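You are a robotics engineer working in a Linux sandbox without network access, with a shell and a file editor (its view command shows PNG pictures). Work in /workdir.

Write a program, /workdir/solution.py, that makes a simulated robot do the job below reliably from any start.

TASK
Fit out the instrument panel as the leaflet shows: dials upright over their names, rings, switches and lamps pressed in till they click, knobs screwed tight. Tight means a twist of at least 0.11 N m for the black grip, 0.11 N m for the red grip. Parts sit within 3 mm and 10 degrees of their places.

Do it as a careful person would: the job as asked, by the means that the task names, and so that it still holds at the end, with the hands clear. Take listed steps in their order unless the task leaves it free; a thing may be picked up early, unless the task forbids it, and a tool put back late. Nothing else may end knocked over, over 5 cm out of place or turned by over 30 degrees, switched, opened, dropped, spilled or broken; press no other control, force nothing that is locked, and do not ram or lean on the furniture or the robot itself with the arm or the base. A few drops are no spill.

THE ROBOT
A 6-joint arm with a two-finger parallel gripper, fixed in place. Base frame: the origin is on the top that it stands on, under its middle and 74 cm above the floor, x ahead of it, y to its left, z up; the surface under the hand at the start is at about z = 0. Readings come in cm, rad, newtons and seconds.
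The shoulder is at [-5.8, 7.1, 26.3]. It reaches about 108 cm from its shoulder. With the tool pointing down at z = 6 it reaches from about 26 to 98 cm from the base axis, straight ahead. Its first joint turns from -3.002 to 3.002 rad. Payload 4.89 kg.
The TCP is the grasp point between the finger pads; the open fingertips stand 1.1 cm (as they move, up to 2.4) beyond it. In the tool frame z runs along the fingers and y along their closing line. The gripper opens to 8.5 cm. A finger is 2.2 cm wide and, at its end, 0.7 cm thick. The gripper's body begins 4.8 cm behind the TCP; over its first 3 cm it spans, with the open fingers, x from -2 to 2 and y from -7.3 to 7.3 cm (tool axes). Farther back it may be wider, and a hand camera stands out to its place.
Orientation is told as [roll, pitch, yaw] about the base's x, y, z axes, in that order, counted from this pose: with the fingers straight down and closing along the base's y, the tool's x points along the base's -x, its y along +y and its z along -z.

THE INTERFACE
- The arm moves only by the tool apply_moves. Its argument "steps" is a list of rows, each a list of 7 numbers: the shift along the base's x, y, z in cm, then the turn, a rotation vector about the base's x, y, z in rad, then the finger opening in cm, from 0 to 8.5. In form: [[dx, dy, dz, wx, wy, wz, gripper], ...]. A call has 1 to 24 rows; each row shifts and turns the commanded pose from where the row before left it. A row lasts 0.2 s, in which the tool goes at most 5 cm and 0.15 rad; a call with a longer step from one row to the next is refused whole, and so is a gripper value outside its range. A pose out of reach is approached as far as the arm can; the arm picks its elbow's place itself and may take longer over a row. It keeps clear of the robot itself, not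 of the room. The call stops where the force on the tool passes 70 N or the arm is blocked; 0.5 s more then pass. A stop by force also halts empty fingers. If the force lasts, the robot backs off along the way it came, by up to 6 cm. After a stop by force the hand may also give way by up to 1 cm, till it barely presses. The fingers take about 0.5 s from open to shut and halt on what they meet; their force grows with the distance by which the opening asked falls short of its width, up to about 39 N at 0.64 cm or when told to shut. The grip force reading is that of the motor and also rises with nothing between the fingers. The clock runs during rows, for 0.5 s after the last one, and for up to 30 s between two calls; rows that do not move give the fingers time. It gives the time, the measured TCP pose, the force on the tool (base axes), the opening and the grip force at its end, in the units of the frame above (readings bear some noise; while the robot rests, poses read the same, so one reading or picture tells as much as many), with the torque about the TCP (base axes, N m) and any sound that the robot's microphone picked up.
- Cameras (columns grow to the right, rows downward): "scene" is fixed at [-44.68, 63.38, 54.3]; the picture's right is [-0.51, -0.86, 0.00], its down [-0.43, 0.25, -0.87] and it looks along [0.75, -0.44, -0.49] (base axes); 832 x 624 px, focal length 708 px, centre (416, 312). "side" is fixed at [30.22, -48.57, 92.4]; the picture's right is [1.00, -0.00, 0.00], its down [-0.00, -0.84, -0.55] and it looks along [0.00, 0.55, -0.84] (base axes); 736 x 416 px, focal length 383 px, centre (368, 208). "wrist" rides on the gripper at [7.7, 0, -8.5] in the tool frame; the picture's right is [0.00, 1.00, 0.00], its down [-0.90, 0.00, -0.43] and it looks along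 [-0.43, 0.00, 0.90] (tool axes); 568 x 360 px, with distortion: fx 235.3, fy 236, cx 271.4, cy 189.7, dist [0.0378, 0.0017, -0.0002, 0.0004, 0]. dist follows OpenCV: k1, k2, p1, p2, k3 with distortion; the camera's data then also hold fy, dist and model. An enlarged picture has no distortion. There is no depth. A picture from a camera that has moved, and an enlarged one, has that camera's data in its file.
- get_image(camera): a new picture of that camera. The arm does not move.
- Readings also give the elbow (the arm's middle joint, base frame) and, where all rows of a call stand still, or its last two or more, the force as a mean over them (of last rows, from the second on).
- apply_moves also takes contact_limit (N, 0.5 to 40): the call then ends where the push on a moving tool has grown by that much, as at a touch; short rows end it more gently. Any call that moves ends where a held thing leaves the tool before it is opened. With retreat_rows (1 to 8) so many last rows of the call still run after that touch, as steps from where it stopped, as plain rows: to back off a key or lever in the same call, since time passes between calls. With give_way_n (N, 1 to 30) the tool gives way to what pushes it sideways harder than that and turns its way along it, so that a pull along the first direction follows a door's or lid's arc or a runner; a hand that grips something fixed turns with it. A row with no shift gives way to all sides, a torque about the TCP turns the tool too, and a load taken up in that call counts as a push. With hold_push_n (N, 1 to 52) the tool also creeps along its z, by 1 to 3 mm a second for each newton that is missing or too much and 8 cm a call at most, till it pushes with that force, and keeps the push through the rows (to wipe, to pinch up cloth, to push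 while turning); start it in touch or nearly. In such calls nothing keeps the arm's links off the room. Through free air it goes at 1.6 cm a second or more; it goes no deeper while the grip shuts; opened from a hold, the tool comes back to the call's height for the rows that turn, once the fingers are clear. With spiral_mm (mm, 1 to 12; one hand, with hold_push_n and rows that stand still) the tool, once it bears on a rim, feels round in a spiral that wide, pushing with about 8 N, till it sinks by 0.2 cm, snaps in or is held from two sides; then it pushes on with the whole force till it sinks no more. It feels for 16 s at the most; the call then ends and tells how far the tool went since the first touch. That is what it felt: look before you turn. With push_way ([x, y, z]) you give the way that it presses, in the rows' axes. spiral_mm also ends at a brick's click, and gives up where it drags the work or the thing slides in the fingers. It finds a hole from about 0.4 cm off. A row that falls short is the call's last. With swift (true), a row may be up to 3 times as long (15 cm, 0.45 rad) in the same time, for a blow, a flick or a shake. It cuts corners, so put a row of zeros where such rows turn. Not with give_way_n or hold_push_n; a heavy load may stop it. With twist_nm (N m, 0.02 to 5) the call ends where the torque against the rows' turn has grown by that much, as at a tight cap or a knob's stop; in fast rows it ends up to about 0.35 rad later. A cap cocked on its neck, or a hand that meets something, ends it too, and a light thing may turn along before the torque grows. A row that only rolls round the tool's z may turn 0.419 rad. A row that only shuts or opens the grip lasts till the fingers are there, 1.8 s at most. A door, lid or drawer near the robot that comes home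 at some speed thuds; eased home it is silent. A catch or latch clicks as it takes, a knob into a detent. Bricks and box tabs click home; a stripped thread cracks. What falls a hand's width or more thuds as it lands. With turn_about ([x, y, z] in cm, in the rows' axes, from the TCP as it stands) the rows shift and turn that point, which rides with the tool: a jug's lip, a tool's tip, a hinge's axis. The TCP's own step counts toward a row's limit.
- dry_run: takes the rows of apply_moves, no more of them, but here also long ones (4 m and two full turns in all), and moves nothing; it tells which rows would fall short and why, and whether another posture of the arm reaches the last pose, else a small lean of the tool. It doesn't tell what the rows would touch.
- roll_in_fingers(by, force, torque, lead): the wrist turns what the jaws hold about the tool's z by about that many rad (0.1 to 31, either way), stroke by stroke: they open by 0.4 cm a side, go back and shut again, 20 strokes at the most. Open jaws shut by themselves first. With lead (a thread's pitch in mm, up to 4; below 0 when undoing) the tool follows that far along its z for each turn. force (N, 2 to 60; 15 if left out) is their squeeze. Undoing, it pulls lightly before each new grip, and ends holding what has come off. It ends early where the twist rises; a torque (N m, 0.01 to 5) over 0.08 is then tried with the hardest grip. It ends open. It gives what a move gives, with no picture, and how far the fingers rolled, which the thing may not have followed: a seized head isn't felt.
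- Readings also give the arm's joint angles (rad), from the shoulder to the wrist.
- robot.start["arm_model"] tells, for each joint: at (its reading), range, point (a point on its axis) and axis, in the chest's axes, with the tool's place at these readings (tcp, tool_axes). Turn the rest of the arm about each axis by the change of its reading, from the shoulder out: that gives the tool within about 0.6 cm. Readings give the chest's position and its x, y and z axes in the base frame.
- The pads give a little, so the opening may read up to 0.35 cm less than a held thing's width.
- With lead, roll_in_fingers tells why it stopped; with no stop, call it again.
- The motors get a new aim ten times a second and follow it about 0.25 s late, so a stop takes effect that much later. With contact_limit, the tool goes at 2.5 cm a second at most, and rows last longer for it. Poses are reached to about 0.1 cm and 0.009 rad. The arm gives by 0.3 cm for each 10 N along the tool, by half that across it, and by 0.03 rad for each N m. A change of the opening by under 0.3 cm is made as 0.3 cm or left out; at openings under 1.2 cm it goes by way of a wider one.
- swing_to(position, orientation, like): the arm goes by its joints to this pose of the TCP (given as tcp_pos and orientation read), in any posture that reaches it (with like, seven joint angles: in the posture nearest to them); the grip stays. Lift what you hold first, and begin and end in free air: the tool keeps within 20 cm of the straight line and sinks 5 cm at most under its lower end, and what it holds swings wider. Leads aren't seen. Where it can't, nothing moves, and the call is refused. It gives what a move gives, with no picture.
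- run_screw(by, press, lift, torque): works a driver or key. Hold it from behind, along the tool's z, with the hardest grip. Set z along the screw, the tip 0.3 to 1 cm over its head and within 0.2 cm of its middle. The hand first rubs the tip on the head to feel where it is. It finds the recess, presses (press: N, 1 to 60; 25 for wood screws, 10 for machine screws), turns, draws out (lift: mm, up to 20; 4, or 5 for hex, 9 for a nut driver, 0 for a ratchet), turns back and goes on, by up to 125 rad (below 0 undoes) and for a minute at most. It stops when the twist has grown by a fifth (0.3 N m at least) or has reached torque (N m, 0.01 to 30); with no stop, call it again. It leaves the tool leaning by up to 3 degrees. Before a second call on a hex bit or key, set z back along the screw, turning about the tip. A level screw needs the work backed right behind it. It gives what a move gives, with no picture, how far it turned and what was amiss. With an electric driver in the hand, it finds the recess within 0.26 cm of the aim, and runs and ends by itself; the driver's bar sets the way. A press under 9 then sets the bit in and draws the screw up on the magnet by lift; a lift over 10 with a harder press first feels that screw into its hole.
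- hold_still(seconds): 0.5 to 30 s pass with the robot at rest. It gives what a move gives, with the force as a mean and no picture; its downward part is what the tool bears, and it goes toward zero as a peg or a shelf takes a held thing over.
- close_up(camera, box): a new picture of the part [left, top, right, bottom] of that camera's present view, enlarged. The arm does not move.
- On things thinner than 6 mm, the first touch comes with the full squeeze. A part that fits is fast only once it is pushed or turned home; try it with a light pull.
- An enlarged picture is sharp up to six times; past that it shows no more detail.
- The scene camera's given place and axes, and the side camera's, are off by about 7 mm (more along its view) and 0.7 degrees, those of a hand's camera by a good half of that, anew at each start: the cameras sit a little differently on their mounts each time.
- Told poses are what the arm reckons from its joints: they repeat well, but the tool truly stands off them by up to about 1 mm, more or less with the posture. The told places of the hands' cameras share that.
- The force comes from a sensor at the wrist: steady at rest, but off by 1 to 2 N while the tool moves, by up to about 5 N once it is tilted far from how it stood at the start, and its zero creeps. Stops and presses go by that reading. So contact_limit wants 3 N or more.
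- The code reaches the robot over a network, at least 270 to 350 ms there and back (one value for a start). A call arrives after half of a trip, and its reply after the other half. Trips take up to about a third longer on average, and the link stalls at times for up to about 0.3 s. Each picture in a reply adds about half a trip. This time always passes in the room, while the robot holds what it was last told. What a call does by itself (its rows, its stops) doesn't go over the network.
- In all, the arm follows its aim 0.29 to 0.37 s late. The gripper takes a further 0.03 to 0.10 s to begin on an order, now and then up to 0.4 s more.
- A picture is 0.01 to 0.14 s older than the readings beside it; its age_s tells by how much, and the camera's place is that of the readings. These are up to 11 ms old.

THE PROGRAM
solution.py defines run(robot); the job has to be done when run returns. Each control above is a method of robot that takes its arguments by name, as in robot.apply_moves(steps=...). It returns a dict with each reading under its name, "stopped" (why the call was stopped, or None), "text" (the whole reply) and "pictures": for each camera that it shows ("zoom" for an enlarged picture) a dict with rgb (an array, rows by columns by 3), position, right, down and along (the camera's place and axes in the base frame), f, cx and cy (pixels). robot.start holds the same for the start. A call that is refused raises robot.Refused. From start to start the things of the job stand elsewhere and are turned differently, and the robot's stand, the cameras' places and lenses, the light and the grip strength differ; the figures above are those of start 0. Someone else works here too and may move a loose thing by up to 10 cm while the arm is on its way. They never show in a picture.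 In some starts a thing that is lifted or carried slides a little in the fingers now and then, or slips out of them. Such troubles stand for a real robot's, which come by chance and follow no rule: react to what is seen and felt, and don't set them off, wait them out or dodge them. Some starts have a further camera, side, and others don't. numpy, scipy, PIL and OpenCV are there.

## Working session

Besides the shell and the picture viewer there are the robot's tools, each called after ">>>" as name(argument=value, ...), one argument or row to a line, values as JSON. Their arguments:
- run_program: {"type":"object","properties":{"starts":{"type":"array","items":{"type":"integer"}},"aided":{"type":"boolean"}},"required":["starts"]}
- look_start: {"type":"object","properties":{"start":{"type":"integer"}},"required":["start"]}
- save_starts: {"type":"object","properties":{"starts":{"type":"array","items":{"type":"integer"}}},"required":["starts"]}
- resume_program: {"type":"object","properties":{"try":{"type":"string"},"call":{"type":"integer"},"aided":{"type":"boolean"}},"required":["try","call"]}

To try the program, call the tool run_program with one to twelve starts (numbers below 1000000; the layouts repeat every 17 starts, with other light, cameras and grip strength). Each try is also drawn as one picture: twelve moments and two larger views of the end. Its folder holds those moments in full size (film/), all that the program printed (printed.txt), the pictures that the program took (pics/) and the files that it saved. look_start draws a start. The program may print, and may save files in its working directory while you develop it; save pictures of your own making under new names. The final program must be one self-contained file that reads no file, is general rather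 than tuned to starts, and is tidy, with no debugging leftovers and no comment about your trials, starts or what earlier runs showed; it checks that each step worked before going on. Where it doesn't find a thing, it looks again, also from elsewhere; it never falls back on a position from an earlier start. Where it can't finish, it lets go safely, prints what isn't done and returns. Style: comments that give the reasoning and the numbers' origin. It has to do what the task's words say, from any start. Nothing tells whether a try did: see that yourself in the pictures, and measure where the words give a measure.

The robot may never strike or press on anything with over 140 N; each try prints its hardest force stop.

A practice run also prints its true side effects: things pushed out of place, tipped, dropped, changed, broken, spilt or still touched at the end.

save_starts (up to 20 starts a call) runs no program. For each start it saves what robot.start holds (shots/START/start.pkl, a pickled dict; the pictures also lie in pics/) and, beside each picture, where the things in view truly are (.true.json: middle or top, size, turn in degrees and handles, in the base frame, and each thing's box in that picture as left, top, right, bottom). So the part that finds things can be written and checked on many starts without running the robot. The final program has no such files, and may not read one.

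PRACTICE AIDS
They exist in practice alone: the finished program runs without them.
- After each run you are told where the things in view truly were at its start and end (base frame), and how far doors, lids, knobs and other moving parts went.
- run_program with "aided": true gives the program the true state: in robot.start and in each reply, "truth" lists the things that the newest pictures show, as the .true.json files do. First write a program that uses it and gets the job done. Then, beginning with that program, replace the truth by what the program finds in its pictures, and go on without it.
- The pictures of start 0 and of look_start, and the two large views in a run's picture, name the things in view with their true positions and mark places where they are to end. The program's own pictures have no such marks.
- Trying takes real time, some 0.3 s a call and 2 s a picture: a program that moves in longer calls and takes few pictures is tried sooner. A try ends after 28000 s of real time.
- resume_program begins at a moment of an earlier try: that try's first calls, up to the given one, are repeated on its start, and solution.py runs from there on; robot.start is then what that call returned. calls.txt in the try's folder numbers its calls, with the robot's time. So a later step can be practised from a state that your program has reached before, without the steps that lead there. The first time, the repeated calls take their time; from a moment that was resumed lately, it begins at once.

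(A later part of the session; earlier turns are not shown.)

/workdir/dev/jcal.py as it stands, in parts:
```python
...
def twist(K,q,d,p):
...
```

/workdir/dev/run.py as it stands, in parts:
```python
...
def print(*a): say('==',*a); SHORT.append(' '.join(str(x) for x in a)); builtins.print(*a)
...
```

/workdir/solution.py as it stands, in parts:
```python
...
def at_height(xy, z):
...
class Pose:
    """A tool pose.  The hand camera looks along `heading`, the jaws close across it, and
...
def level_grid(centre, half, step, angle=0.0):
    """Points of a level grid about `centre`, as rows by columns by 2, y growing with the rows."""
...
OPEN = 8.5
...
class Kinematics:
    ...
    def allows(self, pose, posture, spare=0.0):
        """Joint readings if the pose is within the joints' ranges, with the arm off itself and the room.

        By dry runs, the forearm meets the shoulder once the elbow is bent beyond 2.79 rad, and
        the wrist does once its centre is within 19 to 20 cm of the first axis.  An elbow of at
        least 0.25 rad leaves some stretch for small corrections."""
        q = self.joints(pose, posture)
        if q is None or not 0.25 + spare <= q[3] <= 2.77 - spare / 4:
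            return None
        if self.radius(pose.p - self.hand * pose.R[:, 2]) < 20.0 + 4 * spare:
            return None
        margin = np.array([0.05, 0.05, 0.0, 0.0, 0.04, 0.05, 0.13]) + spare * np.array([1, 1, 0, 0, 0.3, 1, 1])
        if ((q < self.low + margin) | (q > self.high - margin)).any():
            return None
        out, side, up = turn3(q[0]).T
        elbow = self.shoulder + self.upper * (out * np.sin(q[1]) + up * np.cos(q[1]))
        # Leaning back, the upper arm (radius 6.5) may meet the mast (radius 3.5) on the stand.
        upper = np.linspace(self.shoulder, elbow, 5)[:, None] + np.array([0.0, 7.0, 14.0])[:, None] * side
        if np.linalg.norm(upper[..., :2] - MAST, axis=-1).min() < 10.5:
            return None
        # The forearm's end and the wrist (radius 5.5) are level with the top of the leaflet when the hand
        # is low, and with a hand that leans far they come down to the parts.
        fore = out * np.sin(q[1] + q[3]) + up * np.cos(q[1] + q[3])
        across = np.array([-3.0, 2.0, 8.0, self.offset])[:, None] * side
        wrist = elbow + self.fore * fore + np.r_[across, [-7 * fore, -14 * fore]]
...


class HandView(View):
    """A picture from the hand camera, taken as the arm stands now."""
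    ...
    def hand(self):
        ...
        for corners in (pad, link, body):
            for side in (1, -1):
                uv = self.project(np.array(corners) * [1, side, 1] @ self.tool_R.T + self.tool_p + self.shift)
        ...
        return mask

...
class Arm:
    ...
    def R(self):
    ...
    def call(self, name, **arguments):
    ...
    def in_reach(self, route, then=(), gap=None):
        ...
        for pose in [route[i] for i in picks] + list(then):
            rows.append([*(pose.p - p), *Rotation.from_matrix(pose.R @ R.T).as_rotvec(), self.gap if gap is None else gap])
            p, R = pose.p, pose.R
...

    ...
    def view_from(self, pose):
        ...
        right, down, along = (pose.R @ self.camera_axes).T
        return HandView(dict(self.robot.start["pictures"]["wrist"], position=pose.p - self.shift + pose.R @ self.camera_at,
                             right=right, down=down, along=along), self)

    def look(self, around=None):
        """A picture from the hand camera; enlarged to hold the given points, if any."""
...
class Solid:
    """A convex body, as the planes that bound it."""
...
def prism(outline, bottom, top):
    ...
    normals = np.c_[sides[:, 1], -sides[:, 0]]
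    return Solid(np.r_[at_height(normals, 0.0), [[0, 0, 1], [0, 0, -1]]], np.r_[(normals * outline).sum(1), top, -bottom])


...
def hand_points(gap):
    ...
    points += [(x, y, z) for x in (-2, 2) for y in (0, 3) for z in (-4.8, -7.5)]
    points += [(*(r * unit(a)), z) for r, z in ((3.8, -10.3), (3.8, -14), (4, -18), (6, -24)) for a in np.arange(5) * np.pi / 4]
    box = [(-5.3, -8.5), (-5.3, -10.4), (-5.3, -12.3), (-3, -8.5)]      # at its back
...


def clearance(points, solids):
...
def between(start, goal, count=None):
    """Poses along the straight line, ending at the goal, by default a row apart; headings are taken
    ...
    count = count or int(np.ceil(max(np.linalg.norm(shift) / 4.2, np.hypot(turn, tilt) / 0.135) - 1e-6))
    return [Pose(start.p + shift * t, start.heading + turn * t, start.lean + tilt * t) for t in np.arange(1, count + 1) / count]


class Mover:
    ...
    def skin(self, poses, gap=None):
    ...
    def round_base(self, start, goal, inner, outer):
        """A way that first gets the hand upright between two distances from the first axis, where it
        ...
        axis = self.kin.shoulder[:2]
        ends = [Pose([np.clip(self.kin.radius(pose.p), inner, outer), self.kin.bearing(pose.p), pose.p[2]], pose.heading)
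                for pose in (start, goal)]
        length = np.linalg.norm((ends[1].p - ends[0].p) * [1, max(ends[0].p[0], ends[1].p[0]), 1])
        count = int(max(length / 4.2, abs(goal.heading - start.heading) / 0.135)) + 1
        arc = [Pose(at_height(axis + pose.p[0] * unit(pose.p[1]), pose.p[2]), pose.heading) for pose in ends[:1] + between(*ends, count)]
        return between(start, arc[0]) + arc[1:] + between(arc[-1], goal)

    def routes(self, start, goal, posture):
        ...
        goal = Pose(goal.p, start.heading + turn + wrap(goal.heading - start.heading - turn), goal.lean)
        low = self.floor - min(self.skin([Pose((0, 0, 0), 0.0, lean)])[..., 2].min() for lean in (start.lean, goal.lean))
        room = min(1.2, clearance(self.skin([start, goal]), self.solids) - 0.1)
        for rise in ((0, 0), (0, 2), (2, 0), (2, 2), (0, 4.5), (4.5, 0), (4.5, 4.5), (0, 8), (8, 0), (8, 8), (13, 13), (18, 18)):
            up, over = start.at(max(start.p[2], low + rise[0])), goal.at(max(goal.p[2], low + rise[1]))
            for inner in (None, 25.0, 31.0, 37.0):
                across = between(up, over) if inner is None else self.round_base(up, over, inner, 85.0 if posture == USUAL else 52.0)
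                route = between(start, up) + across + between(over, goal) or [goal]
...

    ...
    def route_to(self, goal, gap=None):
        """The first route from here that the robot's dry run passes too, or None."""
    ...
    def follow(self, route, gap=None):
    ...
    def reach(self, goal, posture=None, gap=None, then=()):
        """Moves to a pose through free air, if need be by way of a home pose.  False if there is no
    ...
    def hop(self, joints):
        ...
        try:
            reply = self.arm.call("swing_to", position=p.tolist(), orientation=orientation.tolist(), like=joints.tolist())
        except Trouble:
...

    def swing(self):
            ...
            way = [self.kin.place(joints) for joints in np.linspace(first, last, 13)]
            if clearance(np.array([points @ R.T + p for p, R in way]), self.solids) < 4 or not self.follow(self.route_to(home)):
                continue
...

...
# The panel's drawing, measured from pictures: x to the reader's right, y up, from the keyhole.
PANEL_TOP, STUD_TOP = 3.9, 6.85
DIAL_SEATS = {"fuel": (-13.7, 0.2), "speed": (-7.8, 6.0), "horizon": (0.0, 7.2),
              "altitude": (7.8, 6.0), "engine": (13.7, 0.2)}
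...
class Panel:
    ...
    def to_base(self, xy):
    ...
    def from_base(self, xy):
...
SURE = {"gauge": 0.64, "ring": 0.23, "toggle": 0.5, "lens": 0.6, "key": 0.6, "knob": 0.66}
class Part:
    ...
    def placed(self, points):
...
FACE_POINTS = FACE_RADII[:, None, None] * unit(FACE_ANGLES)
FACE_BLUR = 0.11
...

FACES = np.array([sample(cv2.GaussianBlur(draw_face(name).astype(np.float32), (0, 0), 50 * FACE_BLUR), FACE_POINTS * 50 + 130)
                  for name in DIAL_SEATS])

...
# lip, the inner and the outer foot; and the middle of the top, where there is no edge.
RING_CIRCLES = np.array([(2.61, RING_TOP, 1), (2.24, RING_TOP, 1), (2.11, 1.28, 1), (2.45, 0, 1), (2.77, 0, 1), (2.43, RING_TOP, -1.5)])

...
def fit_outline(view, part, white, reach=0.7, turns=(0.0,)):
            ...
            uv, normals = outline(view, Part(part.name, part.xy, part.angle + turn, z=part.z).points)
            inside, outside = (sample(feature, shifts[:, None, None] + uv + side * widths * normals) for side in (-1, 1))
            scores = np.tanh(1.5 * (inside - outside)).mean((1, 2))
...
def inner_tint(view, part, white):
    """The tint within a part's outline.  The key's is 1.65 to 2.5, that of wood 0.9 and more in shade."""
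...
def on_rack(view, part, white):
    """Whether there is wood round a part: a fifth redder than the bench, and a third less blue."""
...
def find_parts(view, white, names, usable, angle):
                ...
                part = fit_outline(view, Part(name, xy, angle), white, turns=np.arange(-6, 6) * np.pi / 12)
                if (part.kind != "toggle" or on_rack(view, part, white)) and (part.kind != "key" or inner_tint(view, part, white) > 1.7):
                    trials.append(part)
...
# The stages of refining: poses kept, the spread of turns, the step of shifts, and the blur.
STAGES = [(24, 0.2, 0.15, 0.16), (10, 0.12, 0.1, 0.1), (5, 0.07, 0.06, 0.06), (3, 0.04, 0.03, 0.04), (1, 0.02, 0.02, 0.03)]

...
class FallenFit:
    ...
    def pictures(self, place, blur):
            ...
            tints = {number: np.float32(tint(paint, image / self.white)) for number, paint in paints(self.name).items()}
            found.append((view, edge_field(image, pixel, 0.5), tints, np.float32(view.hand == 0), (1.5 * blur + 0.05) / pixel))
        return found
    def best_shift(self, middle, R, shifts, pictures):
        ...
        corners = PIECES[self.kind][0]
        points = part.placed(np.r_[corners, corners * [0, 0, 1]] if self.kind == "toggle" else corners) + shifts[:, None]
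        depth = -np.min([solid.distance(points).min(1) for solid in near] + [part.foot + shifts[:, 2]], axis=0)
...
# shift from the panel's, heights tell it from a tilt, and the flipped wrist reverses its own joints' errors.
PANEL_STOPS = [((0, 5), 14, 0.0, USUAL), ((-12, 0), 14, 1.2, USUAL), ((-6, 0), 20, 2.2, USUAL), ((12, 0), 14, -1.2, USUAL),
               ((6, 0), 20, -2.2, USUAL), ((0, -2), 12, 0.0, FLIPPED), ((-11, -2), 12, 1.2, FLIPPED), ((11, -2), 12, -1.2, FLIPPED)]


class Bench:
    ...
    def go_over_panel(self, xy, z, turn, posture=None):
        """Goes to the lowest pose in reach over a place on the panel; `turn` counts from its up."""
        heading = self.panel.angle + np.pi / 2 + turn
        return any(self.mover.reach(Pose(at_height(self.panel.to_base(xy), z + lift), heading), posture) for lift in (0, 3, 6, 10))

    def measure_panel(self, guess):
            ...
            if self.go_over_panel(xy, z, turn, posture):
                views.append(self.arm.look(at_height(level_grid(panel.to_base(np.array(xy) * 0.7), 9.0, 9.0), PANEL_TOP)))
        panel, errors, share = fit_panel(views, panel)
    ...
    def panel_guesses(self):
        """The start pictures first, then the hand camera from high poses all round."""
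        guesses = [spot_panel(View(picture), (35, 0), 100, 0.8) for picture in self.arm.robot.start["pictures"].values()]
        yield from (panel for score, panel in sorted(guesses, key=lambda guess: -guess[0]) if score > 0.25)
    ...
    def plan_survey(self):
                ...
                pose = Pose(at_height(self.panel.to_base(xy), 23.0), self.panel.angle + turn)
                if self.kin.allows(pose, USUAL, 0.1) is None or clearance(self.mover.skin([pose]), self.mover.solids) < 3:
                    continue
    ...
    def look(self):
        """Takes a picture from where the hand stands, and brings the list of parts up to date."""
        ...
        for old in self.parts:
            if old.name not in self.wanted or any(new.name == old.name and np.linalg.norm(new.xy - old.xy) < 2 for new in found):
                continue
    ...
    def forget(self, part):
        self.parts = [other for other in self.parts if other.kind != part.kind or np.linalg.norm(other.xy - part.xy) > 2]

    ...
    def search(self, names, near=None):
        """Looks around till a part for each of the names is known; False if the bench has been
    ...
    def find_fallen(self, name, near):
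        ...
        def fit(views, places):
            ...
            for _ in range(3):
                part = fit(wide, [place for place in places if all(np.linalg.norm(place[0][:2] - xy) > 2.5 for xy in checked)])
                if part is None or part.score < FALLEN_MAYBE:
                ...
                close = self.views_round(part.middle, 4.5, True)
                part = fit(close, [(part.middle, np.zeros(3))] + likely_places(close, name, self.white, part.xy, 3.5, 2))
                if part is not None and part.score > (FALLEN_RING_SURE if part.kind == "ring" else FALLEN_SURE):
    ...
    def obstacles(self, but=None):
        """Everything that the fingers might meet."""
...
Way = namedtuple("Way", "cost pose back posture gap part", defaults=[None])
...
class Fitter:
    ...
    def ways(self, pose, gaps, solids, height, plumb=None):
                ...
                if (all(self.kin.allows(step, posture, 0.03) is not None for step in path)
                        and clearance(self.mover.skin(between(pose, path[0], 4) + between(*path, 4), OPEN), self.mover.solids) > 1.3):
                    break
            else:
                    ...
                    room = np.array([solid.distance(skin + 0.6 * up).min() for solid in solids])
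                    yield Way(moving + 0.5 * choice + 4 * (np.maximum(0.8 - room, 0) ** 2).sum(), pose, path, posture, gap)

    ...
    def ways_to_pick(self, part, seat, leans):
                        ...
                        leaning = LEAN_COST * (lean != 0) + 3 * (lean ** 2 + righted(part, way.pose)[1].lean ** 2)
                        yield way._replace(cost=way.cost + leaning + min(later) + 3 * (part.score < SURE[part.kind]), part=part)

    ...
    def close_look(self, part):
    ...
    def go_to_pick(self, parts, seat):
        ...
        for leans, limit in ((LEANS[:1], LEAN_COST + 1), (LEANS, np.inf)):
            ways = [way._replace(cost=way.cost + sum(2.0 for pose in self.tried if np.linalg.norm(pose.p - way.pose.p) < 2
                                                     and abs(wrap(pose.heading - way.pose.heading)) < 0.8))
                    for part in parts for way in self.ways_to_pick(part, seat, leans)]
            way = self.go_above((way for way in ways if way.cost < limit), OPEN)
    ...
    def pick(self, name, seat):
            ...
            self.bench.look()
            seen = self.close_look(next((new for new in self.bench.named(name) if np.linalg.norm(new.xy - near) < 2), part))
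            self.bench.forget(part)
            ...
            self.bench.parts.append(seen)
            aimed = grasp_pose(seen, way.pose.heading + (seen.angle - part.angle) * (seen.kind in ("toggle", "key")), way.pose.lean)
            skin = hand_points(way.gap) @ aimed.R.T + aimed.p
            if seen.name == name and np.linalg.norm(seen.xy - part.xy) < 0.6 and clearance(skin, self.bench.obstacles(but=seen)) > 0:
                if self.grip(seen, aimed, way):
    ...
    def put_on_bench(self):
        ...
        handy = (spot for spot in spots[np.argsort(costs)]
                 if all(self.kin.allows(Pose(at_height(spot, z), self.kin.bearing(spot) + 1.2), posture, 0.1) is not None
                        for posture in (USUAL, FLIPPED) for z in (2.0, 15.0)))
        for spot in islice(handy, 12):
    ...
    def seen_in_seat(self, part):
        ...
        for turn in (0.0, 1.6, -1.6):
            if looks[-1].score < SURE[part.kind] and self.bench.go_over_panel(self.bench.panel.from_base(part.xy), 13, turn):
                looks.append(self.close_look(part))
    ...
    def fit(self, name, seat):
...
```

```bash
cd /workdir; cat src/*.py > /tmp/before.py; python3 - <<'E'
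import glob
# (file, text before which to break, indent of the continuation)
B=[
('20_arm',"self.gap if gap is None else gap])",25),
('20_arm',None,0),
]
def brk(f,start,at,indent,follow=None):
    f='src/%s.py'%f; L=open(f).read().split('\n')
    i=[k for k,l in enumerate(L) if len(l)>120 and start in l]; assert len(i)==1,(f,start,i); i=i[0]
    k=L[i].index(at); L[i:i+1]=[L[i][:k].rstrip(),' '*indent+L[i][k:]]
    open(f,'w').write('\n'.join(L))
def sub(f,a,b):
    f='src/%s.py'%f; s=open(f).read(); assert s.count(a)==1,(f,a,s.count(a)); open(f,'w').write(s.replace(a,b))
brk('20_arm','rows.append([*(pose.p - p)','self.gap if gap',25)
sub('20_arm','''        return HandView(dict(self.robot.start["pictures"]["wrist"], position=pose.p - self.shift + pose.R @ self.camera_at,
                             right=right, down=down, along=along), self)''','''        return HandView(dict(self.robot.start["pictures"]["wrist"],
                             position=pose.p - self.shift + pose.R @ self.camera_at,
                             right=right, down=down, along=along), self)''')
brk('25_room','return Solid(np.r_','np.r_[(normals',17)
brk('25_room','points += [(*(r','for a in',15)
brk('25_room','return [Pose(start.p + shift','for t in',12)
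brk('25_room','ends = [Pose(','pose.heading)',21)
sub('25_room','''                     pose.heading)
                for pose in (start, goal)]''','''                     pose.heading) for pose in (start, goal)]''')
brk('25_room','arc = [Pose','for pose in ends',15)
brk('25_room','low = self.floor','for lean in',31)
brk('25_room','for rise in','(0, 8)',21)
sub('25_room','''across = between(up, over) if inner is None else self.round_base(up, over, inner, 85.0 if posture == USUAL else 52.0)''',
'''across = (between(up, over) if inner is None
                          else self.round_base(up, over, inner, 85.0 if posture == USUAL else 52.0))''')
brk('25_room','reply = self.arm.call("swing_to"','like=',34)
sub('25_room','''            if clearance(np.array([points @ R.T + p for p, R in way]), self.solids) < 4 or not self.follow(self.route_to(home)):''',
'''            if (clearance(np.array([points @ R.T + p for p, R in way]), self.solids) < 4
                    or not self.follow(self.route_to(home))):''')
sub('40_parts','''50 * FACE_BLUR), FACE_POINTS * 50 + 130)
                  for name in DIAL_SEATS])''','''50 * FACE_BLUR),
                         FACE_POINTS * 50 + 130) for name in DIAL_SEATS])''')
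brk('40_parts','RING_CIRCLES = ','(2.43,',25)
brk('40_parts','inside, outside = ','for side in',31)
sub('40_parts','''                if (part.kind != "toggle" or on_rack(view, part, white)) and (part.kind != "key" or inner_tint(view, part, white) > 1.7):''',
'''                if ((part.kind != "toggle" or on_rack(view, part, white))
                        and (part.kind != "key" or inner_tint(view, part, white) > 1.7)):''')
brk('45_fallen','STAGES = ','(3, 0.04',10)
brk('45_fallen','found.append((view, edge_field','(1.5 * blur',26)
sub('45_fallen','''        points = part.placed(np.r_[corners, corners * [0, 0, 1]] if self.kind == "toggle" else corners) + shifts[:, None]''',
'''        points = (part.placed(np.r_[corners, corners * [0, 0, 1]] if self.kind == "toggle" else corners)
                  + shifts[:, None])''')
sub('50_bench','''PANEL_STOPS = [((0, 5), 14, 0.0, USUAL), ((-12, 0), 14, 1.2, USUAL), ((-6, 0), 20, 2.2, USUAL), ((12, 0), 14, -1.2, USUAL),
               ((6, 0), 20, -2.2, USUAL), ((0, -2), 12, 0.0, FLIPPED), ((-11, -2), 12, 1.2, FLIPPED), ((11, -2), 12, -1.2, FLIPPED)]''',
'''PANEL_STOPS = [((0, 5), 14, 0.0, USUAL), ((-12, 0), 14, 1.2, USUAL), ((-6, 0), 20, 2.2, USUAL),
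               ((12, 0), 14, -1.2, USUAL), ((6, 0), 20, -2.2, USUAL),
               ((0, -2), 12, 0.0, FLIPPED), ((-11, -2), 12, 1.2, FLIPPED), ((11, -2), 12, -1.2, FLIPPED)]''')
brk('50_bench','return any(self.mover.reach(Pose(at_height(self.panel.to_base(xy), z + lift','for lift',19)
brk('50_bench','views.append(self.arm.look(at_height(level_grid(panel','PANEL_TOP',53)
brk('50_bench','guesses = [spot','for picture',19)
sub('50_bench','''                if self.kin.allows(pose, USUAL, 0.1) is None or clearance(self.mover.skin([pose]), self.mover.solids) < 3:''',
'''                if (self.kin.allows(pose, USUAL, 0.1) is None
                        or clearance(self.mover.skin([pose]), self.mover.solids) < 3):''')
brk('50_bench','if old.name not in self.wanted','for new in found',50)
brk('50_bench','self.parts = [other for other','if other.kind',22)
brk('50_bench','part = fit(wide','if all(',34)
brk('50_bench','part = fit(close','+ likely_places',27)
sub('60_fitter','''between(*path, 4), OPEN), self.mover.solids) > 1.3):''','''between(*path, 4), OPEN),
                                      self.mover.solids) > 1.3):''')
brk('60_fitter','yield Way(moving','pose, path',30)
brk('60_fitter','yield way._replace(cost=way.cost + leaning','part=part',43)
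sub('60_fitter','''            ways = [way._replace(cost=way.cost + sum(2.0 for pose in self.tried if np.linalg.norm(pose.p - way.pose.p) < 2
''','''            ways = [way._replace(cost=way.cost + sum(2.0 for pose in self.tried
                                                     if np.linalg.norm(pose.p - way.pose.p) < 2
''')
brk('60_fitter','seen = self.close_look(next','if np.linalg',41)
brk('60_fitter','aimed = grasp_pose','way.pose.lean)',31)
sub('60_fitter','''            if seen.name == name and np.linalg.norm(seen.xy - part.xy) < 0.6 and clearance(skin, self.bench.obstacles(but=seen)) > 0:''',
'''            if (seen.name == name and np.linalg.norm(seen.xy - part.xy) < 0.6
                    and clearance(skin, self.bench.obstacles(but=seen)) > 0):''')
sub('60_fitter','''posture, 0.1) is not None
                        for posture in (USUAL, FLIPPED) for z in (2.0, 15.0)))''','''posture, 0.1)
                        is not None for posture in (USUAL, FLIPPED) for z in (2.0, 15.0)))''')
sub('60_fitter','''            if looks[-1].score < SURE[part.kind] and self.bench.go_over_panel(self.bench.panel.from_base(part.xy), 13, turn):''',
'''            if (looks[-1].score < SURE[part.kind]
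                    and self.bench.go_over_panel(self.bench.panel.from_base(part.xy), 13, turn)):''')
E
awk 'length>120 {print FILENAME":"FNR": "$0}' src/*.py; cat src/*.py > solution.py; python3 - <<'E'
import ast,re
a=ast.parse(open('/tmp/before.py').read()); s=open('/workdir/solution.py').read(); b=ast.parse(s)
print('same tree',ast.dump(a)==ast.dump(b))
names=[n.id for n in ast.walk(b) if isinstance(n,ast.Name)]+[n.attr for n in ast.walk(b) if isinstance(n,ast.Attribute)]
import collections; C=collections.Counter(names)
for n in ast.walk(b):
    if isinstance(n,(ast.FunctionDef,ast.ClassDef)) and not C[n.name] and not n.name.startswith('__'): print('unused def',n.name)
    if isinstance(n,(ast.Import,ast.ImportFrom)):
        for x in n.names:
            if not C[x.asname or x.name]: print('unused import',x.name)
loads={n.id for n in ast.walk(b) if isinstance(n,ast.Name) and isinstance(n.ctx,ast.Load)}
print('never read',{n.id for n in ast.walk(b) if isinstance(n,ast.Name) and isinstance(n.ctx,ast.Store)}-loads)
la={n.attr for n in ast.walk(b) if isinstance(n,ast.Attribute) and isinstance(n.ctx,ast.Load)}
print('attr never read',{n.attr for n in ast.walk(b) if isinstance(n,ast.Attribute) and isinstance(n.ctx,ast.Store)}-la)
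print([l.strip() for l in s.split('\n') if re.search(r'\b(trial|start \d|run \d|earlier|debug|TODO|open\()',l) and ('#' in l or '"""' in l or 'open(' in l)])
print(len(s.split('\n')))
E
head -12 solution.py; ls src
```

```text
same tree True
unused def run
never read {'fallen', 'endwise', '_'}
attr never read set()
[]
2104
import re
from collections import namedtuple
from contextlib import suppress
from functools import cached_property
from itertools import islice

import cv2
import numpy as np
from scipy.ndimage import gaussian_filter1d
from scipy.optimize import least_squares
from scipy.spatial.transform import Rotation

10_geom.py
20_arm.py
25_room.py
30_panel.py
40_parts.py
45_fallen.py
50_bench.py
60_fitter.py
70_job.py
```

```bash
cd /workdir; cat > src/00_head.py <<'E'
"""Fits out the instrument panel in the leaflet's order: dials, rings, switches, lamps, knobs, key.

The seats have less play than the cameras' stated errors, so the panel is first measured from several
sides with the hand camera, which is calibrated in the same fit.  Each part is looked at again just
before it is gripped, lowered into its seat by touch, and checked: dials and the key by a picture,
push fits by their click, knobs by their twist.  A part that is lost on the way is searched for.
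"""
E
cat src/*.py > solution.py; python3 -m py_compile solution.py && head -10 solution.py; cp solution.py bak/solution_039.py; cp -r src bak/src_039; (cd dev; python3 fake.py 6 | cut -c1-200)
```

```text
"""Fits out the instrument panel in the leaflet's order: dials, rings, switches, lamps, knobs, key.

The seats have less play than the cameras' stated errors, so the panel is first measured from several
sides with the hand camera, which is calibrated in the same fit.  Each part is looked at again just
before it is gripped, lowered into its seat by touch, and checked: dials and the key by a picture,
push fits by their click, knobs by their twist.  A part that is lost on the way is searched for.
"""
import re
from collections import namedtuple
from contextlib import suppress
6 8s swings 5 t 562 g(0.2) sw gF(0.5) gF(0.1) gF(0.1) gF(0.1) rF(0.1) rF(0.1) rF(0.2) sw r(0.6) sw rF~0.50(4.5) sw t~0.20(4.4) t~0.35(5.1) t~0.35(4.1) sw lF(0.5) lF(0.1) kF(0.1) kF(0.1) kF(0.2)
```

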